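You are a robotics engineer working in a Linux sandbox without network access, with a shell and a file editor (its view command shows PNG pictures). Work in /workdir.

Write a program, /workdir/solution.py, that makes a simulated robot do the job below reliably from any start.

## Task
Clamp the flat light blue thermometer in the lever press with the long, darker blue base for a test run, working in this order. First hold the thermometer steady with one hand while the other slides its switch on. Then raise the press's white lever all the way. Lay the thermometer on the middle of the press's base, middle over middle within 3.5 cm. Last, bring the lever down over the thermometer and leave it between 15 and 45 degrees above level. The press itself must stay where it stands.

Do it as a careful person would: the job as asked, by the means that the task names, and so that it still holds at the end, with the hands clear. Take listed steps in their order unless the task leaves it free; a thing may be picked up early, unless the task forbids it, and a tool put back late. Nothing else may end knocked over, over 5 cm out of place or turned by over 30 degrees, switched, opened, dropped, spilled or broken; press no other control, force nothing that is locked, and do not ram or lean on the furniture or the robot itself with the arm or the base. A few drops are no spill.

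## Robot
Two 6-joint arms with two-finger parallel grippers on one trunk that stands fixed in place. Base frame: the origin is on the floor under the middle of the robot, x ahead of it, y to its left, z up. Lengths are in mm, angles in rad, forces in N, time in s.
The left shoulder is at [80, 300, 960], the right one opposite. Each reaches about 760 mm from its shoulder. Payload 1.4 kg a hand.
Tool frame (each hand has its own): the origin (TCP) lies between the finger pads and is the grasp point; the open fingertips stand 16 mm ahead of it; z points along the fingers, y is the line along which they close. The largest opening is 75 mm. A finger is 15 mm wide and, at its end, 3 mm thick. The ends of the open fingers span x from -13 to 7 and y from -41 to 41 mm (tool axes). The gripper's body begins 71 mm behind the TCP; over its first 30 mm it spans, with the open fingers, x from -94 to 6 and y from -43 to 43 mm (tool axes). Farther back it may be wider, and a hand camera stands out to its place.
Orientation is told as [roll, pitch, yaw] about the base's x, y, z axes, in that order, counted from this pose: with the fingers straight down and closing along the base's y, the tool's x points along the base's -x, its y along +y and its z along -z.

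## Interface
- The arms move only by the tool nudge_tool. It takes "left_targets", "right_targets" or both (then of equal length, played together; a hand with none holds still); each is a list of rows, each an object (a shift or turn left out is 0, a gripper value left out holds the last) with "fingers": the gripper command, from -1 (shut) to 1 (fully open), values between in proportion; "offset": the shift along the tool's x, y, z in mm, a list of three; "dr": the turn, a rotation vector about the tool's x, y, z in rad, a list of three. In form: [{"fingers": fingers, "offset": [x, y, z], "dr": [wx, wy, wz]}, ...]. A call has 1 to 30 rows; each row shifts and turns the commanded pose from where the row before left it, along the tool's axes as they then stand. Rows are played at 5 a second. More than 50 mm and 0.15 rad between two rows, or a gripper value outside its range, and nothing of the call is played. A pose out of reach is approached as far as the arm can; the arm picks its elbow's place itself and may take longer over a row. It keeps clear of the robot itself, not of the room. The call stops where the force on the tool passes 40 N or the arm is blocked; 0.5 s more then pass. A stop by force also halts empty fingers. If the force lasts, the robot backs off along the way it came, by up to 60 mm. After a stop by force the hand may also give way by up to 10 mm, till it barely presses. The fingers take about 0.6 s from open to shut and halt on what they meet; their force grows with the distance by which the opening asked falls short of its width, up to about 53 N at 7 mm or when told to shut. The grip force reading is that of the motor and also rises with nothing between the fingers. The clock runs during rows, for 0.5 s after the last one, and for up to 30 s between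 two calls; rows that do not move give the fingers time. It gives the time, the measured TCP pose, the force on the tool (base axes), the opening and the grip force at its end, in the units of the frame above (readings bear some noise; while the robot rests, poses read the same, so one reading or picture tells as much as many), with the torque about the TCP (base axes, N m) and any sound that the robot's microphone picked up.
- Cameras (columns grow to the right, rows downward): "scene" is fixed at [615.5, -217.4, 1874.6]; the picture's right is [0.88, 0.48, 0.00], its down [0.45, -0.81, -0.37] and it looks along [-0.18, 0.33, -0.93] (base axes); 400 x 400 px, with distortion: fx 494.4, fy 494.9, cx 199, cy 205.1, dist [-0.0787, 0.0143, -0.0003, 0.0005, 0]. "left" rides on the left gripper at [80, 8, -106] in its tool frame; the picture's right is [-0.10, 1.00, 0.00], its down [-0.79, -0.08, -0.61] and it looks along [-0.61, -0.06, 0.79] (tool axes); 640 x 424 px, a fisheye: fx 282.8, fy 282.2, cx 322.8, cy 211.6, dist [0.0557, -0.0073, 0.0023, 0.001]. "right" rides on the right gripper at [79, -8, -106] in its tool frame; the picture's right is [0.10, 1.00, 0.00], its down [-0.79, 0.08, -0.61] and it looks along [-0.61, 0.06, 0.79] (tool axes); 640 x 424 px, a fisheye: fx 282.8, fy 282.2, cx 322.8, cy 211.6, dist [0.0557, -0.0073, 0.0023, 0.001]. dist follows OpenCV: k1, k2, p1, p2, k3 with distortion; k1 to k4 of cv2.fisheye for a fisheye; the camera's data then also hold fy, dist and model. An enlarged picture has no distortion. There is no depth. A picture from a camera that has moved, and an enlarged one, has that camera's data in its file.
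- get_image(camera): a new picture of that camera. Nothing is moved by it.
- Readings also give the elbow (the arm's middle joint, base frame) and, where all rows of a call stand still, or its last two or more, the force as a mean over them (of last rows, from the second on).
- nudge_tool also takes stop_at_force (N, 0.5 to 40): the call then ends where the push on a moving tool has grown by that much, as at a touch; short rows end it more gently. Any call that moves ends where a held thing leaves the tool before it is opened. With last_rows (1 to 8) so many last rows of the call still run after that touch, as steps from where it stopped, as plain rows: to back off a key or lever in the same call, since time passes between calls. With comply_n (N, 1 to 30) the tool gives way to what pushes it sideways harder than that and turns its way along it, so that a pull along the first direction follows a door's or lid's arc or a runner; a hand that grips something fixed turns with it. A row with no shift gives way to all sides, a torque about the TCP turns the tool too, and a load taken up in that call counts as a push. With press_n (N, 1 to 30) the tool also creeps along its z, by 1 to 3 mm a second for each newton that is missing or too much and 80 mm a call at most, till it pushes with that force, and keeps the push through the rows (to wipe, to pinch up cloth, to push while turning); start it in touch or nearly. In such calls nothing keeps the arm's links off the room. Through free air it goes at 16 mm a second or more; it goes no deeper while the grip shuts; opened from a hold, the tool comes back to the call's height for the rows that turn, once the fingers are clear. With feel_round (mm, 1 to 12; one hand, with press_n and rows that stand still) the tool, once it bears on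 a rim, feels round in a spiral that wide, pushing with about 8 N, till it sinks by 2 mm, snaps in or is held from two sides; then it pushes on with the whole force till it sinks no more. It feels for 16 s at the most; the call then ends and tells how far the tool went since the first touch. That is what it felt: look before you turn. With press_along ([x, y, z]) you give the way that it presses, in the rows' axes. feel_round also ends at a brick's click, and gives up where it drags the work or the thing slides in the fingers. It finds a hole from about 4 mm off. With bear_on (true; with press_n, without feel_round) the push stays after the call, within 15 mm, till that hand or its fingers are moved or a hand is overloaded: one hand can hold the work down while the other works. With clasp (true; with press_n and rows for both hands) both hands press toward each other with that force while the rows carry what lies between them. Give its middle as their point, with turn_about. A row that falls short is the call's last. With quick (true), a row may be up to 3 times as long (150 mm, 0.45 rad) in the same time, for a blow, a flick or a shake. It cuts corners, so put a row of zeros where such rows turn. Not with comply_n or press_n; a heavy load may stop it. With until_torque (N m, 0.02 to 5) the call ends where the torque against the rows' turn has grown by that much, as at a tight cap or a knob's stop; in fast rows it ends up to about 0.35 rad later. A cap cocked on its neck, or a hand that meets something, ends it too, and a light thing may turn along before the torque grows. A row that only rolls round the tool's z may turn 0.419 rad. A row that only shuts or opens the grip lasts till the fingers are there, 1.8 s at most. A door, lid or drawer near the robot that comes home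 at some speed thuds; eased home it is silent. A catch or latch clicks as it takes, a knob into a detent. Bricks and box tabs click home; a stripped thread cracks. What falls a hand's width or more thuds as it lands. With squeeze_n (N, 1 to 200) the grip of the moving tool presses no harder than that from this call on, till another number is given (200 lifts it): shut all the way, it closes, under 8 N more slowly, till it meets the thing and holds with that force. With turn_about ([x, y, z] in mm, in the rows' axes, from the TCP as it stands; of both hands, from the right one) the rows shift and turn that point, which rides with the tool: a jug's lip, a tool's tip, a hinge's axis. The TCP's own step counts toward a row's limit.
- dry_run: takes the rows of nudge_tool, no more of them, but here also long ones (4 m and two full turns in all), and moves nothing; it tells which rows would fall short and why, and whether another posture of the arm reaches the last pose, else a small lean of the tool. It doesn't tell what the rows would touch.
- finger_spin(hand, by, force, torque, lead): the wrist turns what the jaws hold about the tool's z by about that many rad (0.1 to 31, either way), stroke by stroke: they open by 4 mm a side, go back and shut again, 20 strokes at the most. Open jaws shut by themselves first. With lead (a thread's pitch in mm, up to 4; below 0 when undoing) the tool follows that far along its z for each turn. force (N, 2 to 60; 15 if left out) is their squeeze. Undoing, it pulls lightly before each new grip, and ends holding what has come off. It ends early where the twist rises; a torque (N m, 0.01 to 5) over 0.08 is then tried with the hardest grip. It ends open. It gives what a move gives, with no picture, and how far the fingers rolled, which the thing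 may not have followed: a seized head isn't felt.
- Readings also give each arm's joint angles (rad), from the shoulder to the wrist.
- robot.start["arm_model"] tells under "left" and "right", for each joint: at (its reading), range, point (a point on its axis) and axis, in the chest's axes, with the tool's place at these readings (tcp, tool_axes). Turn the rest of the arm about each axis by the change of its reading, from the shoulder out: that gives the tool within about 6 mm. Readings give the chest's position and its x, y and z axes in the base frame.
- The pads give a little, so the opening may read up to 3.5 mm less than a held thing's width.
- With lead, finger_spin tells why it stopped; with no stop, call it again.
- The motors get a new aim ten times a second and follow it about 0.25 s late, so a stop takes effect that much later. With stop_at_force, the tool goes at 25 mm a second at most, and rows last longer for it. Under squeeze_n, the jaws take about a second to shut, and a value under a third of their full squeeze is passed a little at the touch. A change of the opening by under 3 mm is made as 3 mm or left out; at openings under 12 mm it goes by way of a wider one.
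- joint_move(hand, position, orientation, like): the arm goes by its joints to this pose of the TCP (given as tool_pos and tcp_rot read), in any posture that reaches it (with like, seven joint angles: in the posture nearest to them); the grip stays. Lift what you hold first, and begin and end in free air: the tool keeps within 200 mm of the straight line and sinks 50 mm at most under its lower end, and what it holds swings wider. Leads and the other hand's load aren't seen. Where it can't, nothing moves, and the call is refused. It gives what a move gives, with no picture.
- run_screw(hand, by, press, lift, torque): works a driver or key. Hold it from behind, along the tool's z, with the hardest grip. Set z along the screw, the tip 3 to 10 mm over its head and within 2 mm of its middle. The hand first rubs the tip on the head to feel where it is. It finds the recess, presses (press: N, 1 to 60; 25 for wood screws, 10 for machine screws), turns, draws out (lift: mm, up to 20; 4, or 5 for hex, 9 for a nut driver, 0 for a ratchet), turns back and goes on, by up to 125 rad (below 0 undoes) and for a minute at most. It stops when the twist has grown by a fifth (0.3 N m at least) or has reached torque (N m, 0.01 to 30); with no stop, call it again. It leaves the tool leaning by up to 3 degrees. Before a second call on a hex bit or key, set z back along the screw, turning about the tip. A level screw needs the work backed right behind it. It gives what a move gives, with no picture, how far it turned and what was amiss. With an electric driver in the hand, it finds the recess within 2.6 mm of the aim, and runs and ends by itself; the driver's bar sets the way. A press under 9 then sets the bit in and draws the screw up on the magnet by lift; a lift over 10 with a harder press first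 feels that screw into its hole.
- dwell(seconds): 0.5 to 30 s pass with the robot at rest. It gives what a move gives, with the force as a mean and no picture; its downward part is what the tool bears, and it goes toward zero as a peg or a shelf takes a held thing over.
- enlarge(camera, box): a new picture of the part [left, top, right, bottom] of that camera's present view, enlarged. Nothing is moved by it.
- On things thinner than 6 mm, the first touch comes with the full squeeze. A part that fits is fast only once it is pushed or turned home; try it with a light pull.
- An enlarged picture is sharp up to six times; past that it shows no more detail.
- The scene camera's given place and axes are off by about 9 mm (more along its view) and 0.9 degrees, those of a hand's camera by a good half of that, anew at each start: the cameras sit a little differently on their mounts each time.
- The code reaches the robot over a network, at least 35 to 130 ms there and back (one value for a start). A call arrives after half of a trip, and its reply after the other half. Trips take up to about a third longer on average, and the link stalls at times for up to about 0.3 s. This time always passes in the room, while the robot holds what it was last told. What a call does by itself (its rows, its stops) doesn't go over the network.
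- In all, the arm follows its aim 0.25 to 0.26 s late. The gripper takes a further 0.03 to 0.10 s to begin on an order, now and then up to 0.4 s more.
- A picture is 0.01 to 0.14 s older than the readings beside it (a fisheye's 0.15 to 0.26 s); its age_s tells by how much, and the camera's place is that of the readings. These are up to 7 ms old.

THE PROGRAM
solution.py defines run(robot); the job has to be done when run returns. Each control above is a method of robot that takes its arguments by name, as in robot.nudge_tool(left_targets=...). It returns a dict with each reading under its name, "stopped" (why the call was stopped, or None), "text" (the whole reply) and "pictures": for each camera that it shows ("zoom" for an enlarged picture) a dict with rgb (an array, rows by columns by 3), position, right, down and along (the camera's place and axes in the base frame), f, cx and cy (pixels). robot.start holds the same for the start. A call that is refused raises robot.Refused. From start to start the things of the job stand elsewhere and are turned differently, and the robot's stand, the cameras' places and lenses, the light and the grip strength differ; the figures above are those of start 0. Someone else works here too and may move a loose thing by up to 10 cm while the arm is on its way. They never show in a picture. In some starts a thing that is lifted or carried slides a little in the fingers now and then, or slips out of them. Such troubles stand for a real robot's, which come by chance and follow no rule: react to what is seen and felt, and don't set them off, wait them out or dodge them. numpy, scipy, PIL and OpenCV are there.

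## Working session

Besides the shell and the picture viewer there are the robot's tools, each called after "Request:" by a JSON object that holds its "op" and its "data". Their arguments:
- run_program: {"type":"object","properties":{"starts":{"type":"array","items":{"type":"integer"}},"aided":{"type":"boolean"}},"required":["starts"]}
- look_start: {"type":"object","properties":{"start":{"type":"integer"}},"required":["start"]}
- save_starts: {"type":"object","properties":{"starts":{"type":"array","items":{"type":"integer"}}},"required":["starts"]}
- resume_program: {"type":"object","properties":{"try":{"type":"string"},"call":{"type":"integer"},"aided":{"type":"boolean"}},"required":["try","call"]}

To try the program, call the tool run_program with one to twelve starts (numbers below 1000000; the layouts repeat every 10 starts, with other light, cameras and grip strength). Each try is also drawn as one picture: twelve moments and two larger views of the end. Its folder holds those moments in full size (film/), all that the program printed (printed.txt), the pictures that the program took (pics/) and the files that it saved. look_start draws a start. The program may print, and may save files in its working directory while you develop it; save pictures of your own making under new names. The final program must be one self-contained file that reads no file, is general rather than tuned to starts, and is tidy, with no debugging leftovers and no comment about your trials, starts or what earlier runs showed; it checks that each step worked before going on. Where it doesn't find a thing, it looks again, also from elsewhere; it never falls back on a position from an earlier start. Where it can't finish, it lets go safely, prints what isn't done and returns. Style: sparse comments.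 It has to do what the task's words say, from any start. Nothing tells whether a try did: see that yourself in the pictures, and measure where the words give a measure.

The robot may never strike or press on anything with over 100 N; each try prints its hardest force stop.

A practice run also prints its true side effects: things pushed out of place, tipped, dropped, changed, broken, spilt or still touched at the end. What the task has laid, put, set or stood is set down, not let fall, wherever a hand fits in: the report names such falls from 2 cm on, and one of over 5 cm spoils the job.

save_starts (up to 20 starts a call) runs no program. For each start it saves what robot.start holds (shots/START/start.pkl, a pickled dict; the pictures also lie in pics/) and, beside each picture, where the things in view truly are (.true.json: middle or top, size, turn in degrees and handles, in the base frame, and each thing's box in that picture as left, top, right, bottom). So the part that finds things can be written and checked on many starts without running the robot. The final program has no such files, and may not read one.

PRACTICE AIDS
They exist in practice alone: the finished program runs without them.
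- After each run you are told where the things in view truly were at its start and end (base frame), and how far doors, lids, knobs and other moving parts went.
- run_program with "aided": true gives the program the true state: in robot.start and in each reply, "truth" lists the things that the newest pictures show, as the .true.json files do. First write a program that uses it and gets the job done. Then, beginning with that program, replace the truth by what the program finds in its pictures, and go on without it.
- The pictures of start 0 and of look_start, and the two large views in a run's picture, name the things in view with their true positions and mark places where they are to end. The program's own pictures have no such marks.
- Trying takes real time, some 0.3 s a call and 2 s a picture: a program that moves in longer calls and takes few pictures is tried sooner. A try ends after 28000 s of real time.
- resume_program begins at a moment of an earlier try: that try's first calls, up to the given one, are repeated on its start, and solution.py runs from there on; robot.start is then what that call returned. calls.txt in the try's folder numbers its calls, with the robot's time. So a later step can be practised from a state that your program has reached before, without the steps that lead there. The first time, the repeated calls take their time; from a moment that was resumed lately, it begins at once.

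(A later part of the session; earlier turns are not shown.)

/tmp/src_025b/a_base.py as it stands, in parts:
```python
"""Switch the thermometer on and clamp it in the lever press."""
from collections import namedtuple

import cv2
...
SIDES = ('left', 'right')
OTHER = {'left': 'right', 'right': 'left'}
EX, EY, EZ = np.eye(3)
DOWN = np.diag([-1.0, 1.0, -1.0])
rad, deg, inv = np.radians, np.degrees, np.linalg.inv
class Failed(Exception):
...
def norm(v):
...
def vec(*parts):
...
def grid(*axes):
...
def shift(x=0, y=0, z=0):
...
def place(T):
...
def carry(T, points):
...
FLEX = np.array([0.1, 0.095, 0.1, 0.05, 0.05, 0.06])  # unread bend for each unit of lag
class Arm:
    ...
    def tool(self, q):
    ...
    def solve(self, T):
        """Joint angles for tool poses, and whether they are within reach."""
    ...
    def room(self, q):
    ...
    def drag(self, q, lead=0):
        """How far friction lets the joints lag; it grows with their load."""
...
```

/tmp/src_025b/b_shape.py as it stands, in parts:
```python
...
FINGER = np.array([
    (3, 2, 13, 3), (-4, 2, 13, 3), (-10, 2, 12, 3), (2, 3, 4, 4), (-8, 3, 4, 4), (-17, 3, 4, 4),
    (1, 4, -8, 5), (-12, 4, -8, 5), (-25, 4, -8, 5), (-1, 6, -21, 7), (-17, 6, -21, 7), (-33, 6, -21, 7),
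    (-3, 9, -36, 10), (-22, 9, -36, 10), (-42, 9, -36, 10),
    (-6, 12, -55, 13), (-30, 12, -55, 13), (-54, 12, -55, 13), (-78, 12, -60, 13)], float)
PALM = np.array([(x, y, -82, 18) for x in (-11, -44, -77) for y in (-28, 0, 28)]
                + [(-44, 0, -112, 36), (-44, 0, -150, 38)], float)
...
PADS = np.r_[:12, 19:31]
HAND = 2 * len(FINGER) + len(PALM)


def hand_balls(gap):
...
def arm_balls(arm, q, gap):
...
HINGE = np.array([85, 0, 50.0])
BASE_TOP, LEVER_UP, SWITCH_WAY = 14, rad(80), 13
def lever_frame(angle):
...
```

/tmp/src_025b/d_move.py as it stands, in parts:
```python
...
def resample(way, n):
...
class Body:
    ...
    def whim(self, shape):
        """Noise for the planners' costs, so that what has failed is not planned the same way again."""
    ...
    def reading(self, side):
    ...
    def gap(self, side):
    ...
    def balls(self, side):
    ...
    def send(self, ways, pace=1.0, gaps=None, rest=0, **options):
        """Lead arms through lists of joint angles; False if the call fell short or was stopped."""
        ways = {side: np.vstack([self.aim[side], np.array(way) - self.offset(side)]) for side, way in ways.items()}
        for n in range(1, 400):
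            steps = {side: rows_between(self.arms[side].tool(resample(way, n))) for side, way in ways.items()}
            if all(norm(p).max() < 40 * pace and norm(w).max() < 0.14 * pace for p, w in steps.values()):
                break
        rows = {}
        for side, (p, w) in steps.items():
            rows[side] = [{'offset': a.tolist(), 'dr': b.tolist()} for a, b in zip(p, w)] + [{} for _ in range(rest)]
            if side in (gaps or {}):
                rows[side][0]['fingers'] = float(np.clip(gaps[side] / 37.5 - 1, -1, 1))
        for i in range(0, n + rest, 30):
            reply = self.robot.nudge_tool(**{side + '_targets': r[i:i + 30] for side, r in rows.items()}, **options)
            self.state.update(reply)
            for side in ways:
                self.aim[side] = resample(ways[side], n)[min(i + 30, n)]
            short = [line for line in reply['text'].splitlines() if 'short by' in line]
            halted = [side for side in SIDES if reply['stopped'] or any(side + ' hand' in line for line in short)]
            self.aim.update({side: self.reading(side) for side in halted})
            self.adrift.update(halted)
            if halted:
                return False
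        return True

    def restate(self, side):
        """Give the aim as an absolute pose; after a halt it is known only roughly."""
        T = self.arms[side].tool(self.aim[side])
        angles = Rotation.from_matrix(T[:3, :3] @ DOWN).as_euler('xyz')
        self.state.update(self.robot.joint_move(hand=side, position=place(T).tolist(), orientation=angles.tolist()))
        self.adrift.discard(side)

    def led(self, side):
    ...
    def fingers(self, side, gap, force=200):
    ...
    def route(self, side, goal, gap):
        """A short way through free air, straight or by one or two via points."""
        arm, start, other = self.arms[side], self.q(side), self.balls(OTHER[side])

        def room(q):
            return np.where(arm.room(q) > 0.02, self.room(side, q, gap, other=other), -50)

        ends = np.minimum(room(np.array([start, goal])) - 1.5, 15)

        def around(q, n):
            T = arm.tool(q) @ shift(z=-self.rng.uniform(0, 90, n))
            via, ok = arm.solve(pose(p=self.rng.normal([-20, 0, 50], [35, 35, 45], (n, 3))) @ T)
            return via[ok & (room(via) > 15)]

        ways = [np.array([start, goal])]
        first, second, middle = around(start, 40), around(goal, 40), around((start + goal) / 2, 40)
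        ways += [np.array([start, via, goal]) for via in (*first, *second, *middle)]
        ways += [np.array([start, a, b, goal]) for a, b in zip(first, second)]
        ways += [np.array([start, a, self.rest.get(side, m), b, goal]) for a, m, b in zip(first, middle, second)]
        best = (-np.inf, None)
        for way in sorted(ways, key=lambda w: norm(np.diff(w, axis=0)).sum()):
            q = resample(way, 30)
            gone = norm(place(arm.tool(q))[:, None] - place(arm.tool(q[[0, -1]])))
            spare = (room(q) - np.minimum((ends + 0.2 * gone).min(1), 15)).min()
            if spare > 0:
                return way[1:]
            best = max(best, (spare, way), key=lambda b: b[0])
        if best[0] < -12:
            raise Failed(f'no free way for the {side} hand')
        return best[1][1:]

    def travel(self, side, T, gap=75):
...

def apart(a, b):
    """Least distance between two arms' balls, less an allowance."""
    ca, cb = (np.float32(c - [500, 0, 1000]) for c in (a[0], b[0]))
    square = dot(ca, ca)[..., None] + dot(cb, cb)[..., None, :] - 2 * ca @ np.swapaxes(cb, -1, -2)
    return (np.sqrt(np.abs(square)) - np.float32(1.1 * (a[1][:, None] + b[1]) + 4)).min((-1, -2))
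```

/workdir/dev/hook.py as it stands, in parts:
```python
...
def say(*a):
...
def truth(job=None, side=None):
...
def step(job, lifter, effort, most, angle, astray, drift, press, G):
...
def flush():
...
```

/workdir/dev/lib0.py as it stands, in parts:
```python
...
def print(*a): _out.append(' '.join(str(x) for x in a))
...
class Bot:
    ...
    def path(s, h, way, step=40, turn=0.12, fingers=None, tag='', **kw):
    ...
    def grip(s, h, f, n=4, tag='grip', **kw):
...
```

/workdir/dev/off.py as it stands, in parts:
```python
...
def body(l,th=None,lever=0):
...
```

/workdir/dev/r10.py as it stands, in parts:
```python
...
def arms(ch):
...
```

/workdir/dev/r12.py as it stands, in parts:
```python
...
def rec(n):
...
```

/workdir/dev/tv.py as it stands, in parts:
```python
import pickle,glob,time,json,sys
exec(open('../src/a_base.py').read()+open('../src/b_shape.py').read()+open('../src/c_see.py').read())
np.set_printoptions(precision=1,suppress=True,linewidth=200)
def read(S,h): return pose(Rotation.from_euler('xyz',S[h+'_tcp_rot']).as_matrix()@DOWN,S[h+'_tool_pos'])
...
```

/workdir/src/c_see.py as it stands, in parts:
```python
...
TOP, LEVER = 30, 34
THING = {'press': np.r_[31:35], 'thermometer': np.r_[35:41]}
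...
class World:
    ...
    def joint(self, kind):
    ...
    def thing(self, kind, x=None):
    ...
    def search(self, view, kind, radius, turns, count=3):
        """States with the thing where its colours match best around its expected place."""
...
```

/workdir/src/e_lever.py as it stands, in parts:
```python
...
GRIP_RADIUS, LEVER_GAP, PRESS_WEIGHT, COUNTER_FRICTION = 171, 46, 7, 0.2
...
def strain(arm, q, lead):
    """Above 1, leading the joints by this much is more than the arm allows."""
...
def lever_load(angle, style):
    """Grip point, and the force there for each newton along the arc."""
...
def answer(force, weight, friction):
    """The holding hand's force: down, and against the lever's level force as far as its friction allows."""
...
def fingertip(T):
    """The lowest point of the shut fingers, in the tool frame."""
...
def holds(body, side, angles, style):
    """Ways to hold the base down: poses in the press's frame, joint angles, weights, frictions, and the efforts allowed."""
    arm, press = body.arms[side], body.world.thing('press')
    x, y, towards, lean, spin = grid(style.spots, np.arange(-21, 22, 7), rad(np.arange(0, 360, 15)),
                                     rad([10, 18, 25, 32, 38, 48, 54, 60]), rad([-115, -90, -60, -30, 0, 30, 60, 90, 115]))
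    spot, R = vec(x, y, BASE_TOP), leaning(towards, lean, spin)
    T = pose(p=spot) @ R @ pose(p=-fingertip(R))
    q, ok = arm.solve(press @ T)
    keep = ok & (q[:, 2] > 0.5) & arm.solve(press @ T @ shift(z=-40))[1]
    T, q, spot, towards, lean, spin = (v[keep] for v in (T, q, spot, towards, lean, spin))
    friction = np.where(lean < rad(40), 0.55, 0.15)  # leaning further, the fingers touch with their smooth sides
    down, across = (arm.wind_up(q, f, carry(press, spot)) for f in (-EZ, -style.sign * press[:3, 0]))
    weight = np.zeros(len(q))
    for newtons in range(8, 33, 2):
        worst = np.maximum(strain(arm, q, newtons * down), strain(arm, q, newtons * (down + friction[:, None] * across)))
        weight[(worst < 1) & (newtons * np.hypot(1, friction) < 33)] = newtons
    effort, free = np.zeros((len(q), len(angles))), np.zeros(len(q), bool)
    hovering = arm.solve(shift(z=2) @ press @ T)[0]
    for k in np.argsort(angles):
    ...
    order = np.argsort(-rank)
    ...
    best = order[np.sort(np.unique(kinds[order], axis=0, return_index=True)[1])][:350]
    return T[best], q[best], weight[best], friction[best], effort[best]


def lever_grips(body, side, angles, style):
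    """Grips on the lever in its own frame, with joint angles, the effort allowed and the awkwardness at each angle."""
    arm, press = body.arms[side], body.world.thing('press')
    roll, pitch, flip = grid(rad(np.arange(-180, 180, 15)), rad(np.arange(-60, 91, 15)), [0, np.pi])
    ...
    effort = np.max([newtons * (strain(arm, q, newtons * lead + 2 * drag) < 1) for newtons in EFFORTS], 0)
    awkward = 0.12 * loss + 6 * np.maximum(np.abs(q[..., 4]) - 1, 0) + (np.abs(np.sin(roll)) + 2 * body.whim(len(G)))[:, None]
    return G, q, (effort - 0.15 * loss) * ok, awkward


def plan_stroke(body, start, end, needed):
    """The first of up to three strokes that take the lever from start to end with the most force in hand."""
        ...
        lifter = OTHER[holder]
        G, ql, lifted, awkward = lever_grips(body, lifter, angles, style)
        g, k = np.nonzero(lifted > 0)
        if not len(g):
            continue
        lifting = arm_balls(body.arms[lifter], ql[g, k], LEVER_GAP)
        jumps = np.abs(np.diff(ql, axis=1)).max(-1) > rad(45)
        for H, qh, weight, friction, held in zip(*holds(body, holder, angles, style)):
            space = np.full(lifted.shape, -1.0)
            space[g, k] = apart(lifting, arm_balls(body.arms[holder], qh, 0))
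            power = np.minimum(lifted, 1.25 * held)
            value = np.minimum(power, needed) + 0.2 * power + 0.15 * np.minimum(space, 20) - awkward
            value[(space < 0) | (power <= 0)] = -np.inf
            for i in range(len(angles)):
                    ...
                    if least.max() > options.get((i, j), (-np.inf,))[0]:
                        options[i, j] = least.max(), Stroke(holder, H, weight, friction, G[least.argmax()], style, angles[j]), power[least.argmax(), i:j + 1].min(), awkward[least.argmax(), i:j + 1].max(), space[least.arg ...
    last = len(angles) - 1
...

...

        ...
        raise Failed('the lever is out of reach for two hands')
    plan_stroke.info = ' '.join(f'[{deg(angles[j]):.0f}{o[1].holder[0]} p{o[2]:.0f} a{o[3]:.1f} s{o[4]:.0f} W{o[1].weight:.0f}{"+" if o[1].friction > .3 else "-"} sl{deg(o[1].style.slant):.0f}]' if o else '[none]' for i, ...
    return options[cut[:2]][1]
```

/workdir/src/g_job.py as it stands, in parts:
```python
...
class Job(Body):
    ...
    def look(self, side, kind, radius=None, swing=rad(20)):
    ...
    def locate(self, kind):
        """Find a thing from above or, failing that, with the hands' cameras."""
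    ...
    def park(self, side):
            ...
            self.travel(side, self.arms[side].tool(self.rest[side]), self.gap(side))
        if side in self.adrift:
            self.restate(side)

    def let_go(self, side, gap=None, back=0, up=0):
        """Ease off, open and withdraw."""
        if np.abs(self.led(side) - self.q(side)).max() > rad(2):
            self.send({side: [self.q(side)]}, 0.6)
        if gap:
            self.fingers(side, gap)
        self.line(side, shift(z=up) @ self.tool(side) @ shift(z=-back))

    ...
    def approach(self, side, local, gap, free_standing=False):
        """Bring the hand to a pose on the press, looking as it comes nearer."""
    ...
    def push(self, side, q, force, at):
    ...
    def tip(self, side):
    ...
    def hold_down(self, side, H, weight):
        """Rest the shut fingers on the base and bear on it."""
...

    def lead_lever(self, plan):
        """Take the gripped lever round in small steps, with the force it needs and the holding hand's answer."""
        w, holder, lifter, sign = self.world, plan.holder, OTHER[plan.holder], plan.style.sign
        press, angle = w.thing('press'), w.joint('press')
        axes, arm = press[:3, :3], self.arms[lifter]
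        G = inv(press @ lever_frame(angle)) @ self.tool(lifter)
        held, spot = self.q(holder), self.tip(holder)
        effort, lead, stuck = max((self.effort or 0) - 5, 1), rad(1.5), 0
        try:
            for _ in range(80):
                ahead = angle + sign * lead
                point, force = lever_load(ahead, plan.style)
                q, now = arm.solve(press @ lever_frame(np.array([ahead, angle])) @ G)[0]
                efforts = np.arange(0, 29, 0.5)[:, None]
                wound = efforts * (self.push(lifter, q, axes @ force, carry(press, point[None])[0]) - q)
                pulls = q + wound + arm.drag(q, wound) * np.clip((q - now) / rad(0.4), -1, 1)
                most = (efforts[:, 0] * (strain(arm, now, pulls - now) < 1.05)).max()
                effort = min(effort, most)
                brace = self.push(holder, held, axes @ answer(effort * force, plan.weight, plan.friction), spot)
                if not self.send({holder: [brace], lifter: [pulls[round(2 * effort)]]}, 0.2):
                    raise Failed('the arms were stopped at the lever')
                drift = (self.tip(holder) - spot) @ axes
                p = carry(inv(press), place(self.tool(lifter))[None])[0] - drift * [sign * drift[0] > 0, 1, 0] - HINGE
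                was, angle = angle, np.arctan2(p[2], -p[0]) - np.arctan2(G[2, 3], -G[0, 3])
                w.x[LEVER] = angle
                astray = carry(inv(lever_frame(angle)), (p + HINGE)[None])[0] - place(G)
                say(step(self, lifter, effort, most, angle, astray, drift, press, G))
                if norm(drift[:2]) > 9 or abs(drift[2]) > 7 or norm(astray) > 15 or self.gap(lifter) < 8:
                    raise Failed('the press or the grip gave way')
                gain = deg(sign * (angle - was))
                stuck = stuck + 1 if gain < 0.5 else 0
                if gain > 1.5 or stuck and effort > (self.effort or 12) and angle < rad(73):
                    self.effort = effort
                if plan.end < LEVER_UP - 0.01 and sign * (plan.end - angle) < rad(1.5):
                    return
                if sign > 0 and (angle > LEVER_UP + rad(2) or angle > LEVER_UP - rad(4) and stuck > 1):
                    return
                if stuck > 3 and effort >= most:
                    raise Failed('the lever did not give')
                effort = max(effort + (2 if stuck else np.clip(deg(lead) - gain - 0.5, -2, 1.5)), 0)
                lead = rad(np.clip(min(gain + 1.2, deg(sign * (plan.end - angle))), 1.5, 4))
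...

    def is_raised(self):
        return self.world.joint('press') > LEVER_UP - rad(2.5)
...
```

View /tmp/a.png

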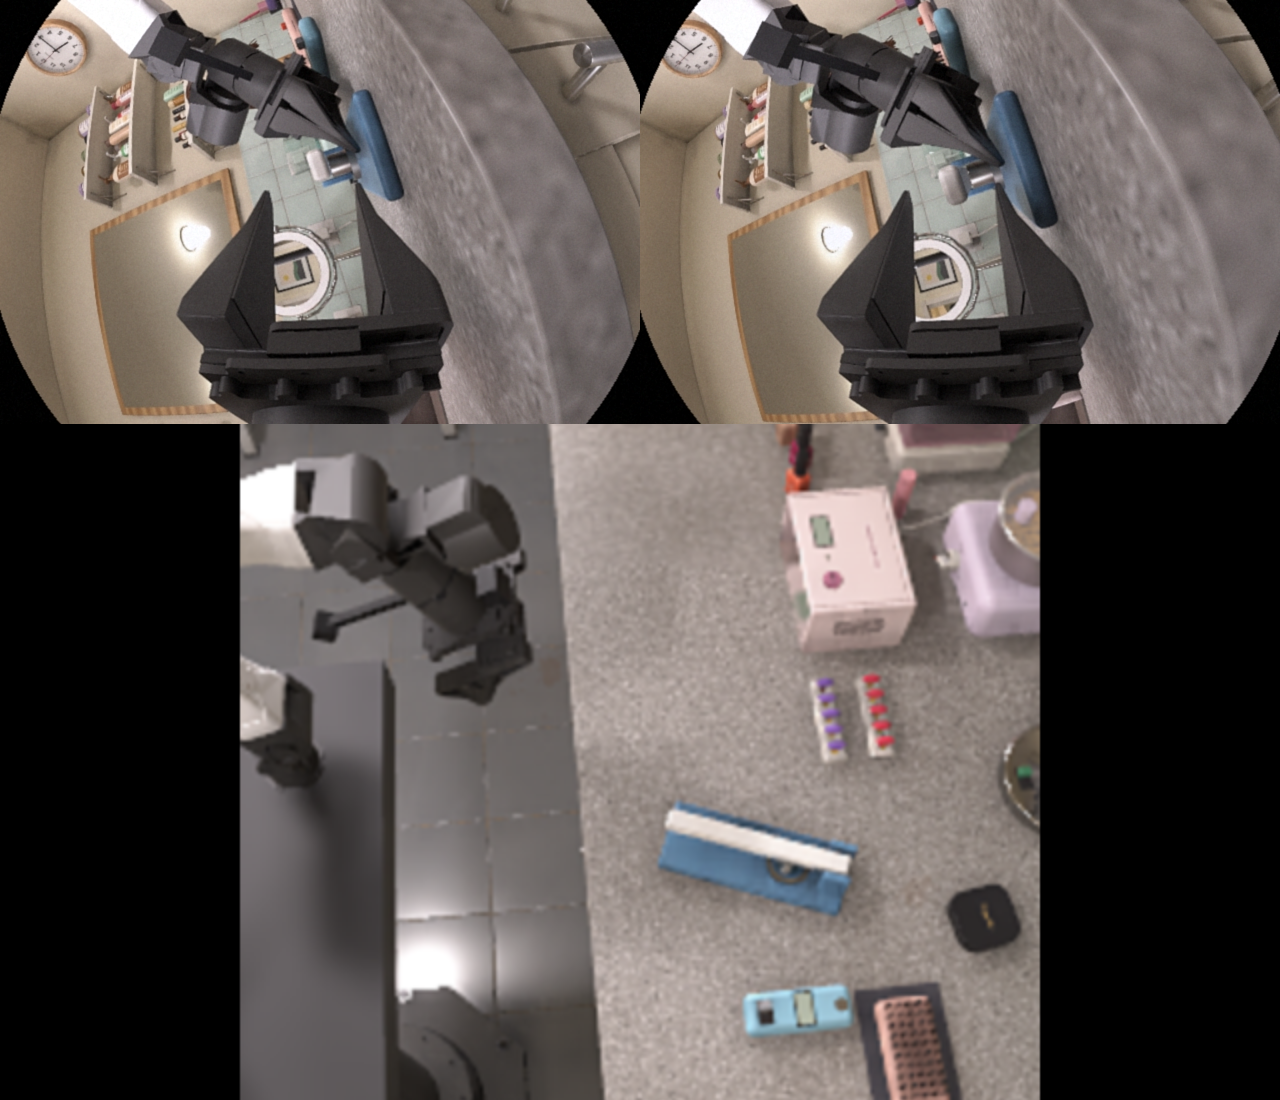

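```bash
cd /workdir && cat > dev/st.py <<'E'
import sys,glob,re,numpy as np
for d in sorted(sum((glob.glob(f'/workdir/runs/{r}*') for r in sys.argv[1].split(',')),[])):
    if len(sys.argv)>2 and d.split('start')[-1] not in sys.argv[2].split(','): continue
    txt=open(d+'/out.txt').read(); 
    for b in txt.split('\nSTROKE ')[1:]:
        L=b.split('\n'); pl=re.search(r'\[(.*?)\]',L[0]).group(1); a0=float(L[0].split()[0])
        hold=[l for l in L if l.startswith('  hold')]; n=[l for l in L if re.match(r'  n\d',l)]; end=[l for l in L if l.startswith(('  END','FAILED'))]
        tag=d.split('/')[-1].replace('_start','/')
        if not n or not hold or not end: print(tag,f'{a0:.0f}>{pl}', end and end[0].split('|')[0][:50]); continue
        P=lambda l:np.array(re.search(r'pr (-?\d+) (-?\d+) -?\d+ y(-?\d+)',l).groups(),float) if ' pr ' in l else np.zeros(3)
        p0,p1=P(hold[0]),P(end[0]); c,s=np.cos(np.radians(p0[2])),np.sin(np.radians(p0[2])); D=p1-p0
        h=[float(v) for v in re.search(r'\[(.*?)\]',hold[0]).group(1).split()][3:]
        E=[(float(a),float(e)) for a,e in re.findall(r'(-?\d+):(\d+)',n[0])]; mov=[e for (a,e),(b_,_) in zip(E[1:],E) if abs(a-b_)>2] or [0]
        print(tag,f'{a0:.0f}>{pl} at {h[0]:.0f},{h[1]:.0f} eff {np.median(mov):.0f}/{max(e for a,e in E):.0f}/{re.search(r"most (\d+)",n[0]).group(1)} to {E[-1][0]:.0f} tilt {re.search(r"tilt (-?\d+)",n[0]).group(1)} d {c*D[0]+s*D[1]:.0f},{c*D[1]-s*D[0]:.0f},{D[2]:.0f}', '!!'*any('!!' in l for l in L), end[0][7:].split('|')[0][-16:] if end[0][0]=='F' else '')
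E
python dev/st.py 025,026 | grep -v '!!' | grep ' eff ' | cut -c1-130
```

```text
025/200 0>20r p20 a4.6 s3 W20- sl25 at -68,-6 eff 19/21/28 to 20 tilt 1 d -1,-2,-1  
025/200 20>40l p14 a1.9 s19 W28- sl0 at -55,16 eff 0/14/14 to 20 tilt 0 d 54,-38,29  er did not give 
025/200 0>40r p16 a6.6 s4 W20- sl25 at -54,-6 eff 15/16/20 to 8 tilt 10 d 0,2,0  e grip gave way 
025/200 8>49l p15 a7.1 s17 W22+ sl0 at -38,16 eff 0/18/18 to 7 tilt 0 d 0,0,0  er did not give 
025/200 8>39r p16 a7.6 s5 W18- sl25 at -53,-5 eff 19/19/20 to 38 tilt 1 d -3,4,2  
025/200 39>59l p15 a6.8 s22 W22+ sl0 at -41,17 eff 0/19/19 to 39 tilt 0 d 0,0,0  er did not give 
025/200 40>80r p12 a6.5 s3 W16+ sl0 at -66,-7 eff 20/20/19 to 52 tilt 4 d 13,11,15  e grip gave way 
025/201 0>30r p14 a4.2 s3 W14- sl25 at -54,-6 eff 12/15/24 to 30 tilt 2 d 0,1,0  
025/201 28>80l p12 a3.9 s14 W32- sl0 at -85,-13 eff 0/14/14 to 27 tilt 0 d 0,0,0  er did not give 
025/201 28>38r p12 a3.6 s26 W14- sl25 at -67,-5 eff 15/17/24 to 40 tilt 0 d -0,-2,-3  
025/201 41>80l p12 a3.7 s21 W32- sl0 at -71,-4 eff 0/14/14 to 40 tilt 0 d 0,0,0  er did not give 
025/201 41>80l p12 a4.0 s49 W32- sl0 at -83,3 eff 0/15/15 to 40 tilt 0 d -1,0,0  er did not give 
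025/201 41>80l p12 a3.9 s25 W32- sl0 at -81,-18 eff 0/15/15 to 40 tilt 0 d 0,0,0  er did not give 
025/202 0>20r p18 a3.5 s11 W18- sl25 at -52,7 eff 14/18/22 to 19 tilt 0 d -3,-0,-1  
025/202 19>39l p15 a1.5 s13 W28+ sl25 at -24,-18 eff 0/16/16 to 18 tilt 0 d 1,-1,0  er did not give 
025/202 20>40r p16 a3.4 s6 W20- sl25 at -58,4 eff 15/18/20 to 40 tilt 0 d -4,-2,-1  
025/205 47>80r p14 a3.0 s19 W18+ sl0 at -80,14 eff 7/9/15 to 79 tilt 0 d 3,1,0  
025/205 61>32l p25 a3.5 s38 W22+ sl10 at 37,-8 eff 6/11/26 to 33 tilt 0 d 1,-1,0  
025/208 0>40r p18 a3.4 s4 W22- sl25 at -38,-10 eff 14/14/20 to 40 tilt 2 d 1,-3,-7  
025/208 39>80r p16 a2.4 s25 W20+ sl0 at -78,0 eff 13/14/20 to 82 tilt 0 d 5,-1,0  
025/208 80>42r p15 a1.9 s18 W24+ sl33 at -55,1 eff 14/15/16 to 42 tilt 0 d -0,4,2  
025/208 43>32r p22 a1.7 s32 W26- sl33 at -72,13 eff 14/15/21 to 33 tilt 0 d 0,-1,-1  
026/200 0>40r p20 a6.2 s4 W20- sl25 at -55,-11 eff 16/16/24 to 49 tilt 11 d 5,26,-10  e grip gave way 
026/200 36>71l p13 a2.6 s29 W32- sl0 at -84,-8 eff 14/15/14 to 70 tilt 0 d 11,4,0  
026/200 67>80l p15 a3.1 s78 W26+ sl0 at -83,-11 eff 16/17/17 to 81 tilt 0 d 5,2,-5  e grip gave way 
026/200 73>42r p24 a3.2 s26 W16+ sl33 at -57,-19 eff 15/16/26 to 43 tilt 0 d -5,6,6  
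026/201 0>40r p15 a5.8 s0 W14- sl25 at -58,-12 eff 10/17/22 to 39 tilt 1 d 2,4,1  
026/201 39>80l p9 a1.7 s26 W32- sl0 at -84,-12 eff 10/14/12 to 88 tilt 0 d 98,-12,6  
026/201 57>32l p21 a2.8 s26 W32- sl33 at -57,14 eff 15/16/20 to 32 tilt 0 d 4,4,2  
026/202 0>40r p19 a3.2 s10 W20- sl25 at -38,15 eff 14/17/20 to 40 tilt 0 d -1,-0,-1  
026/202 38>80r p18 a2.6 s21 W18+ sl25 at -70,5 eff 11/18/23 to 82 tilt 0 d 4,0,1  
026/202 80>32r p22 a1.2 s12 W20+ sl33 at -57,20 eff 12/13/24 to 33 tilt 0 d -1,-2,-1  
026/210 0>40r p20 a6.1 s0 W20- sl25 at -55,-6 eff 12/13/24 to 37 tilt 12 d 5,24,-8  e grip gave way 
026/210 37>71l p15 a2.6 s22 W26+ sl0 at -83,8 eff 12/15/16 to 71 tilt 0 d 2,2,1  
026/210 71>80l p18 a3.6 s34 W24+ sl25 at -56,-13 eff 14/14/18 to 81 tilt 0 d 7,7,0  e grip gave way 
026/211 0>40r p15 a5.4 s13 W14- sl25 at -42,-14 eff 10/13/22 to 41 tilt 0 d -0,1,0  
026/211 41>80l p9 a1.8 s24 W32- sl0 at -68,-4 eff 9/10/12 to 80 tilt 0 d 0,0,0  
026/212 0>40r p19 a3.0 s10 W20- sl25 at -36,12 eff 9/11/20 to 40 tilt 0 d 0,-0,0  
026/212 40>80r p18 a2.2 s22 W18+ sl0 at -84,9 eff 6/10/28 to 82 tilt 0 d 5,1,1  
026/212 80>32r p22 a1.2 s12 W20+ sl33 at -60,20 eff 7/8/24 to 33 tilt 0 d -1,1,0  
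026/215 0>40r p16 a2.4 s4 W20- sl25 at -35,9 eff 12/13/17 to 40 tilt 2 d 0,2,0  
026/215 40>80r p15 a2.2 s13 W16+ sl0 at -79,0 eff 11/14/24 to 83 tilt 0 d 13,-2,-2  
026/215 80>61r p22 a1.5 s53 W20+ sl33 at -57,20 eff 10/12/28 to 61 tilt 0 d 0,1,1  
026/215 60>32r p17 a1.2 s32 W22- sl33 at -72,21 eff 11/11/18 to 32 tilt 0 d 0,2,1  
026/221 0>40r p15 a5.6 s6 W14- sl25 at -41,-13 eff 13/17/22 to 40 tilt 1 d 2,2,0  
026/221 39>80l p9 a1.8 s24 W32- sl0 at -57,-20 eff 0/12/12 to 40 tilt 0 d 0,0,0  er did not give 
026/221 40>80l p9 a1.8 s48 W32- sl0 at -81,-6 eff 0/12/12 to 44 tilt 0 d 1,-0,0  er did not give 
026/221 43>80l p8 a2.9 s21 W28+ sl0 at -83,-13 eff 9/12/12 to 81 tilt 0 d 6,-8,8  
```

```bash
cd /workdir && ls /tmp/rec_* | tr '\n' ' '; python - <<'E'
import sys; sys.path.insert(0,'/workdir/dev')
from r12 import *
np.set_printoptions(precision=1)
C=vec(*grid([-94,6],[-43,43],[-71,-101]))
for n in ('025_start200','026_start200','026_start210','025_start201','026_start201','026_start211','025_start202'):
  try: REC,b=rec(n)
  except: continue
  for k,e in enumerate(REC):
    if e['stack'][-1]=='hold_down' and e['t1'][4]<25:
        s,=e['ways']; b.world.x=e['x']; T=b.world.thing('press'); H=inv(T)@b.arms[s].tool(e['q1'][s]); tip=carry(H,fingertip(H)[None])[0]
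        c=carry(H,C); j=k+1; tl=0
        while j<len(REC) and REC[j]['stack'][-1]!='hold_down': tl=max(tl,REC[j]['t1'][3]); j+=1
        print(n,e['i'],s[0],'tip',tip,'xz yz zz',H[2,:3].round(2)*100,'corner over counter',round(c[:,2].min()-tip[2]+14),'tilt',tl)
E
```

```text
/tmp/rec_017_start200.pkl /tmp/rec_017_start201.pkl /tmp/rec_017_start202.pkl /tmp/rec_017_start203.pkl /tmp/rec_017_start204.pkl /tmp/rec_017_start205.pkl /tmp/rec_017_start207.pkl /tmp/rec_017_start208.pkl /tmp/rec_017_start209.pkl /tmp/rec_025_start200.pkl /tmp/rec_025_start201.pkl /tmp/rec_025_start202.pkl /tmp/rec_025_start205.pkl /tmp/rec_025_start208.pkl /tmp/rec_026_start200.pkl /tmp/rec_026_start201.pkl /tmp/rec_026_start210.pkl /tmp/rec_026_start211.pkl Traceback (most recent call last):
  File "<stdin>", line 9, in <module>
IndexError: list index out of range
```

```bash
cd /workdir && python - <<'E'
import sys; sys.path.insert(0,'/workdir/dev')
from r12 import *
np.set_printoptions(precision=1)
C=vec(*grid([-94,6],[-43,43],[-71,-101]))
for n in ('025_start200','026_start200','026_start210','025_start201','026_start201','026_start211','025_start202','025_start208'):
  REC,b=rec(n)
  for k,e in enumerate(REC):
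    if e['stack'][-1:]==['hold_down'] and e['t1'][4]<25:
        s,=e['ways']; b.world.x=e['x']; T=b.world.thing('press'); H=inv(T)@b.arms[s].tool(e['q1'][s]); tip=carry(H,fingertip(H)[None])[0]
        c=carry(H,C); j=k+1; tl=0
        while j<len(REC) and REC[j]['stack'][-1:]!=['hold_down']: tl=max(tl,REC[j]['t1'][3]); j+=1
        print(n,e['i'],s[0],'tip',tip,'xz yz zz',H[2,:3].round(2)*100,'corner over counter',round(c[:,2].min()-tip[2]+14),'tilt',tl)
E
```

```text
025_start200 23 r tip [-68.3  -6.3  16.8] xz yz zz [ 33.  74. -58.] corner over counter 8 tilt 1.0
025_start200 66 l tip [-54.7  16.1  15.2] xz yz zz [  0. -87. -50.] corner over counter 23 tilt 23.0
025_start200 117 r tip [-54.4  -6.5  19.3] xz yz zz [ -2.  76. -65.] corner over counter 40 tilt 10.0
025_start200 149 l tip [-38.2  15.9  19.6] xz yz zz [ 25. -57. -78.] corner over counter 38 tilt 0
025_start200 184 r tip [-52.8  -4.6  20.5] xz yz zz [ -2.  76. -65.] corner over counter 40 tilt 1.0
026_start200 23 r tip [-54.6 -11.2  19.6] xz yz zz [ 34.  74. -58.] corner over counter 6 tilt 11.0
026_start210 25 r tip [-54.8  -5.5  15.4] xz yz zz [ 34.  74. -58.] corner over counter 6 tilt 12.0
025_start201 24 r tip [-54.5  -5.6  19.5] xz yz zz [ 33.  73. -59.] corner over counter 8 tilt 2.0
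026_start201 25 r tip [-57.9 -12.   20. ] xz yz zz [ 35. -74. -57.] corner over counter 5 tilt 1.0
026_start211 26 r tip [-41.7 -14.3  17.8] xz yz zz [ 34.  74. -58.] corner over counter 6 tilt 0
025_start202 27 r tip [-52.    6.7  11.4] xz yz zz [ 33. -74. -59.] corner over counter 8 tilt 0
025_start202 72 l tip [-24.4 -17.5  14.3] xz yz zz [-31. -53. -79.] corner over counter 61 tilt 0
025_start202 109 r tip [-57.7   4.2  16.1] xz yz zz [  0.  81. -59.] corner over counter 33 tilt 0
025_start208 28 r tip [-38.5  -9.8  13. ] xz yz zz [ -1.  87. -50.] corner over counter 23 tilt 2.0
```

```bash
cd /workdir && cp -r src /tmp/src_026 && python - <<'E'
def sub(p,*pairs):
    s=open(p).read()
    for a,b in zip(pairs[::2],pairs[1::2]):
        assert s.count(a)==1,(p,a,s.count(a)); s=s.replace(a,b)
    open(p,'w').write(s)
sub('src/a_base.py','from collections import namedtuple\n','import re\nfrom collections import namedtuple\n')
sub('src/b_shape.py','''HAND = 2 * len(FINGER) + len(PALM)
''','''HAND = 2 * len(FINGER) + len(PALM)
COARSE = np.r_[1, 10, 13, 16, 20, 29, 32, 35, 38:47:2, 47:60]
''')
sub('src/d_move.py','''            for side in ways:
                self.aim[side] = resample(ways[side], n)[min(i + 30, n)]
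            short = [line for line in reply['text'].splitlines() if 'short by' in line]
            halted = [side for side in SIDES if reply['stopped'] or any(side + ' hand' in line for line in short)]
            self.aim.update({side: self.reading(side) for side in halted})
            self.adrift.update(halted)
            if halted:
                return False
        return True

    def restate(self, side):
        """Give the aim as an absolute pose; after a halt it is known only roughly."""
        T = self.arms[side].tool(self.aim[side])
        angles = Rotation.from_matrix(T[:3, :3] @ DOWN).as_euler('xyz')
        self.state.update(self.robot.joint_move(hand=side, position=place(T).tolist(), orientation=angles.tolist()))
        self.adrift.discard(side)
''','''            short = re.search(r'row (\\d+):[^)]*\\)?[^)]*short by', reply['text'])
            played = i + (int(short[1]) - 0.5 if short else 30)
            self.aim.update({side: resample(way, 2 * n)[int(2 * min(played, n))] for side, way in ways.items()})
            if reply['stopped']:
                self.aim = {side: self.reading(side) for side in SIDES}
            if short or reply['stopped']:
                self.adrift.update(SIDES if reply['stopped'] else ways)
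                return False
        return True

    def restate(self, side):
        """After a halt the aim is known only roughly: set it anew to where the hand is."""
        if side in self.adrift:
            aim, (position, orientation) = self.reading(side), (self.state[side + key] for key in ('_tool_pos', '_tcp_rot'))
            self.state.update(self.robot.joint_move(hand=side, position=list(position), orientation=list(orientation)))
            self.aim[side] = aim
            self.adrift.discard(side)
''','''        ends = np.minimum(room(np.array([start, goal])) - 1.5, 15)
''','''        ends = np.minimum(room(np.array([start, goal])) - 1.5, 22)
''','''        best = (-np.inf, None)
''','''        best = (-np.inf,)
''','''            spare = (room(q) - np.minimum((ends + 0.2 * gone).min(1), 15)).min()
            if spare > 0:
                return way[1:]
            best = max(best, (spare, way), key=lambda b: b[0])
        if best[0] < -12:
            raise Failed(f'no free way for the {side} hand')
        return best[1][1:]
''','''            free = room(q)
            spare = (free - np.minimum((ends + 0.3 * gone).min(1), 22)).min()
            if spare > 0:
                return way[1:]
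            if free.min() > min(ends.min(), 0) - 5:
                best = max(best, (spare, way), key=lambda b: b[0])
        if len(best) == 1:
            raise Failed(f'no free way for the {side} hand')
        return best[1][1:]
''','''def apart(a, b):
    """Least distance between two arms' balls, less an allowance."""
''','''def coarse(arm, q, gap):
    centres, radii = arm_balls(arm, q, gap)
    return centres[..., COARSE, :], radii[COARSE] + 6


def apart(a, b):
    """Least distance between two arms' balls, less an allowance."""
''')
sub('src/e_lever.py','''(worst < 1) &''','''(worst < 0.94) &''',
'''    return T[best], q[best], weight[best], friction[best], effort[best]
''','''    T, q, weight, friction, effort, down, across = (v[best] for v in (T, q, weight, friction, effort, down, across))
    leads = weight[:, None, None] * np.stack([down, down + friction[:, None] * across], 1)
    return T, q[:, None] + (1 + FLEX) * np.pad(leads, ((0, 0), (1, 0), (0, 0))), weight, friction, effort
''','''poses in the press's frame, joint angles, weights, frictions, and the efforts allowed.''',
'''poses on the press, joint angles (at rest, bearing, bracing), weights, frictions, efforts allowed.''',
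'''def lever_grips(body, side, angles, style):
    """Grips on the lever in its own frame, with joint angles, the effort allowed and the awkwardness at each angle."""
''','''def lever_grips(body, side, angles, style, needed):
    """Grips on the lever; at each angle their joint angles (at rest, pulling), effort allowed and awkwardness."""
''','''    awkward = 0.12 * loss + 6 * np.maximum(np.abs(q[..., 4]) - 1, 0) + (np.abs(np.sin(roll)) + 2 * body.whim(len(G)))[:, None]
    return G, q, (effort - 0.15 * loss) * ok, awkward
''','''    twist = np.where(np.abs(np.cos(roll)) < 0.1, 1, 2.5 * np.sin(roll) ** 2)  # a grip across the corners rolls the press
    awkward = 0.12 * loss + 6 * np.maximum(np.abs(q[..., 4]) - 1, 0) + (twist + 2 * body.whim(len(G)))[:, None]
    pulling = q + drag + (1 + FLEX) * np.minimum(effort, needed)[..., None] * lead
    return G, q, pulling, (effort - 0.15 * loss) * ok, awkward
''','''        G, ql, lifted, awkward = lever_grips(body, lifter, angles, style)
''','''        G, ql, pulling, lifted, awkward = lever_grips(body, lifter, angles, style, needed)
''','''        lifting = arm_balls(body.arms[lifter], ql[g, k], LEVER_GAP)
''','''        lifting = arm_balls(body.arms[lifter], ql[g, k], LEVER_GAP)
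        aims = [coarse(body.arms[lifter], q[g, k], 20) for q in (ql, pulling)]
''','''            space[g, k] = apart(lifting, arm_balls(body.arms[holder], qh, 0))
            power = np.minimum(lifted, 1.25 * held)
            value = np.minimum(power, needed) + 0.2 * power + 0.15 * np.minimum(space, 20) - awkward
''','''            # The robot also keeps the arms' aims apart, and these lie far beyond the hands.
            space[g, k] = np.min([apart(lifting, arm_balls(body.arms[holder], qh[0], 0))]
                                 + [apart(aim, coarse(body.arms[holder], q, 0)) for aim, q in zip(aims, qh[1:])], 0)
            power = np.minimum(lifted, 1.15 * held)
            value = np.minimum(power, needed) + 0.25 * np.minimum(held, needed + 5) + 0.1 * lifted
            value += 0.15 * np.minimum(space, 20) - awkward
''',"power[least.argmax(), i:j + 1].min(), awk","(lifted[least.argmax(), i:j + 1].min(), held[i:j + 1].min()), awk",
"p{o[2]:.0f}","l{o[2][0]:.0f} h{o[2][1]:.0f}")
sub('src/g_job.py','''        if side in self.adrift:
            self.restate(side)
''','''        self.restate(side)
''','''            self.send({side: [self.q(side)]}, 0.6)
        if gap:
''','''            self.send({side: [self.q(side)]}, 0.6)
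        self.restate(side)
        if gap:
''')
s=open('src/g_job.py').read()
a=s.index("    def lead_lever(self, plan):"); b=s.index("    def is_raised(self):")
s=s[:a]+'''    def lead_lever(self, plan):
        """Take the gripped lever round in small steps, with the force it needs and the holding hand's answer."""
        w, holder, lifter, sign = self.world, plan.holder, OTHER[plan.holder], plan.style.sign
        press, angle = w.thing('press'), w.joint('press')
        axes, arm, efforts = press[:3, :3], self.arms[lifter], np.arange(0, 29, 0.25)
        G = inv(press @ lever_frame(angle)) @ self.tool(lifter)
        held, spot = self.q(holder), self.tip(holder)
        effort, lead, stuck, extra = max((self.effort or 0) - 6, 2), rad(1.5), 0, 5
        try:
            for _ in range(120):
                ahead = angle + sign * lead
                point, force = lever_load(ahead, plan.style)
                q, now = arm.solve(press @ lever_frame(np.array([ahead, angle])) @ G)[0]
                wound = efforts[:, None] * (self.push(lifter, q, axes @ force, carry(press, point[None])[0]) - q)
                pulls = q + wound + arm.drag(q, wound) * np.clip((q - now) / rad(0.4), -1, 1)
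                braces = self.push(holder, held, answer(efforts[:, None] * force, plan.weight, plan.friction) @ axes.T, spot)
                allowed = strain(arm, now, pulls - now) < 1.05
                allowed &= apart(coarse(arm, pulls, 20), coarse(self.arms[holder], braces, 0)) > -6
                near_stop = sign > 0 and angle > LEVER_UP - rad(6)
                if near_stop:
                    allowed &= efforts < (self.effort or 15) + extra
                most = efforts[np.logical_and.accumulate(allowed)].max(initial=0)
                effort = min(effort, most)
                if not self.send({holder: [braces[round(4 * effort)]], lifter: [pulls[round(4 * effort)]]}, 0.2):
                    raise Failed('the arms were stopped at the lever')
                drift = (self.tip(holder) - spot) @ axes
                p = carry(inv(press), place(self.tool(lifter))[None])[0] - drift * [sign * drift[0] > 0, 1, 0] - HINGE
                was, angle = angle, np.arctan2(p[2], -p[0]) - np.arctan2(G[2, 3], -G[0, 3])
                w.x[LEVER] = angle
                astray = carry(inv(lever_frame(angle)), (p + HINGE)[None])[0] - place(G)
                say(step(self, lifter, effort, most, angle, astray, drift, press, G))
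                if norm(drift[:2]) > 8 or abs(drift[2]) > 7 or norm(astray) > 15 or self.gap(lifter) < 8:
                    raise Failed('the press or the grip gave way')
                gain = deg(sign * (angle - was))
                stuck = stuck + 1 if gain < 0.5 else 0
                if gain > 1.5:
                    self.effort, extra = effort, 1.5
                elif stuck and effort > (self.effort or 12) and not near_stop:
                    self.effort = effort
                if sign * (plan.end - angle) < rad(1.5 if plan.end < LEVER_UP - 0.01 else -1.5):
                    return
                if stuck > (1 if near_stop else 3) and effort >= most:
                    if near_stop:
                        return
                    raise Failed('the lever did not give')
                # Whatever gives way, a soft arm follows it far: so the force grows slowly.
                notch = min(2, 12 / norm(place(arm.tool(q + wound[4]) - arm.tool(q))))
                effort = max(effort + notch * (1 if stuck else np.clip((deg(lead) - gain - 0.5) / 2, -1, 0.75)), 0)
                lead = rad(np.clip(min(gain + 1.2, deg(sign * (plan.end - angle))), 1.5, 4))
        finally:
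            say(flush())
            self.send({holder: [self.push(holder, self.q(holder), -0.5 * plan.weight * EZ, spot)], lifter: [self.q(lifter)]}, 0.5)

    def withdraw(self, side, gap, up):
        """Let go of the press and back off as far as there is room."""
        arm, backs = self.arms[side], np.arange(65, 30, -10)
        q, ok = arm.solve(shift(z=up) @ self.tool(side) @ shift(z=-backs))
        ok &= self.room(side, q, gap or 0, other=self.balls(OTHER[side])) > -5
        self.let_go(side, gap, backs[ok].max(initial=35), up)

    def stroke(self, goal):
        w = self.world
        for side in SIDES:
            self.park(side)
        plan = plan_stroke(self, w.joint('press'), goal, 20 if self.effort is None else self.effort + 6)
        lifter = OTHER[plan.holder]
        say('STROKE', deg(w.joint('press')), plan_stroke.info, 'gz', plan.grip[:3, 2], 'hz', plan.hold[:3, 2])
        try:
            self.hold_down(plan.holder, plan.hold, plan.weight)
            try:
                self.approach(lifter, lever_frame(w.joint('press')) @ plan.grip, LEVER_GAP)
                self.fingers(lifter, 0, 18 + 12 * abs(plan.grip[1, 1]))
                say('  grip', self.gap(lifter), truth())
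                if not 9 < self.gap(lifter) < 27:
                    raise Failed('the grip missed the lever')
                self.lead_lever(plan)
            finally:
                self.withdraw(lifter, LEVER_GAP, 0)
                w.P[THING['press'][:3], THING['press'][:3]] += np.square([5, 5, 0.05])
                self.look(plan.holder, 'press')
                self.park(lifter)
        finally:
            self.withdraw(plan.holder, None, 8)
        self.locate('press')
        say('  END', deg(w.joint('press')), truth())

'''+s[b:]
open('src/g_job.py','w').write(s)
import re
for t in ['left hand out of reach, approached as far as the arm can: row 12 (row 12: joint 4 at its end (1 is at the shoulder); short by 11.0 mm and 0.017 rad)','right hand out of reach, approached as far as the arm can: row 11 (row 11: the arm would meet the other arm; short by 3.0 mm and 0.0 rad)']:
    print(re.search(r'row (\d+):.*short by',t)[1])
sub('src/d_move.py',r"r'row (\d+):[^)]*\)?[^)]*short by'",r"r'row (\d+):.*short by'")
E
grep -h "short by" runs/*/out.txt | sed 's/.*arm can: //; s/[0-9.]\+/N/g' | sort | uniq -c
export OMP_NUM_THREADS=1; (python dev/off.py up > /tmp/up1.txt &  python dev/off.py dn > /tmp/dn1.txt; wait); cat /tmp/up1.txt /tmp/dn1.txt
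```

```text
12
11
     19 row N (row N: joint N at its end (N is at the shoulder); short by N mm and N rad)']
     34 row N (row N: the arm would meet the other arm; short by N mm and N rad)']
      2 row N (row N: the arm would meet the robot's body; short by N mm and N rad)"]
0 UP [10r l27 h20 a3.3 s17 W20- sl25] [40r l26 h16 a4.6 s13 W20- sl25] [80l l17 h18 a2.7 s20 W24+ sl0] at -56,-7 lean 60 gz [ 0.7 -0.4 -0.6] 21
1 UP [20r l24 h12 a2.3 s20 W12- sl25] [80l l7 h10 a1.7 s21 W30- sl0] at -40,-7 lean 54 gz [ 0.7  0.2 -0.7] 12
2 UP [30r l19 h18 a3.5 s11 W18- sl25] [50r l27 h14 a2.0 s3 W16+ sl0] [80r l27 h14 a2.0 s15 W18+ sl0] at -56,7 lean 54 gz [-0.5  0.2 -0.8] 18
3 UP [40r l27 h20 a5.1 s4 W26- sl25] [60r l21 h18 a3.3 s12 W22+ sl0] [80l l26 h20 a3.3 s13 W26+ sl0] at -56,-7 lean 48 gz [ 0.  -1.  -0.3] 26
4 UP [10r l27 h18 a2.5 s0 W18- sl25] [30l l20 h18 a2.0 s3 W32- sl0] [80l l22 h20 a2.4 s18 W28+ sl0] at -56,-7 lean 54 gz [ 0.7 -0.2 -0.7] 24
5 UP [30r l16 h16 a2.1 s11 W20- sl25] [80r l20 h12 a2.4 s2 W16+ sl0] at -24,14 lean 54 gz [-0.5 -0.2 -0.8] 15
6 UP [30r l25 h22 a3.5 s8 W26- sl25] [50r l26 h22 a3.7 s15 W26+ sl0] [80r l24 h20 a3.8 s27 W26+ sl0] at -40,-7 lean 48 gz [-0.3 -0.8 -0.5] 23
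7 UP [40r l25 h22 a3.8 s9 W28- sl25] [60r l27 h18 a3.1 s12 W22+ sl0] [80l l26 h20 a2.9 s18 W28+ sl0] at -56,-7 lean 54 gz [ 0.  -1.  -0.3] 29
8 UP [40r l17 h18 a4.7 s1 W22- sl25] [80r l15 h14 a2.3 s23 W18+ sl0] at -70,-7 lean 60 gz [-0.3 -0.8 -0.5] 17
9 UP [20l l26 h20 a4.8 s23 W28- sl25] [80r l22 h18 a2.7 s7 W24+ sl0] at -24,14 lean 54 gz [ 0.9  0.4 -0.3] 30
0 DN [71l l15 h16 a1.9 s27 W32- sl33] [33l l12 h22 a1.8 s21 W32- sl33] at -58,14 lean 48 gz [-0.5  0.9 -0. ] 5
1 DN [52l l9 h16 a2.0 s24 W32- sl33] [33r l22 h30 a2.0 s36 W12- sl33] at -58,-21 lean 48 gz [-0.5  0.6 -0.6] 4
2 DN [33r l24 h18 a1.3 s14 W20+ sl33] at -58,21 lean 38 gz [ 0.  0. -1.] 7
3 DN [52l l19 h20 a2.7 s14 W24+ sl10] [33l l27 h30 a2.9 s11 W24+ sl10] at 38,7 lean 38 gz [0.3 0.5 0.8] 7
4 DN [61l l19 h22 a1.6 s22 W28+ sl33] [42l l19 h30 a2.2 s24 W32- sl33] [33r l21 h30 a1.1 s23 W18- sl33] at -58,7 lean 32 gz [ 0.3  0.5 -0.8] 8
5 DN [61r l27 h18 a1.3 s47 W20+ sl33] [33r l19 h30 a3.4 s26 W22+ sl33] at -58,21 lean 38 gz [ 0.3 -0.2 -0.9] 5
6 DN [52l l23 h18 a4.0 s19 W20+ sl10] [33r l21 h30 a3.0 s32 W32- sl33] at 38,7 lean 38 gz [0.3 0.7 0.7] 7
7 DN [61l l21 h20 a2.0 s23 W24+ sl10] [33r l23 h30 a3.8 s16 W30- sl33] at 38,7 lean 38 gz [0.3 0.3 0.9] 8
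8 DN [61l l23 h18 a1.9 s7 W20+ sl10] [52l l19 h24 a1.5 s18 W20+ sl10] [33r l19 h30 a3.6 s36 W22- sl33] at 31,7 lean 38 gz [ 0. -0.  1.] 3
9 DN [52r l21 h22 a2.3 s24 W28+ sl33] [33r l23 h30 a1.4 s22 W30- sl33] at -58,-7 lean 32 gz [ 0.5 -0.6 -0.6] 9
```

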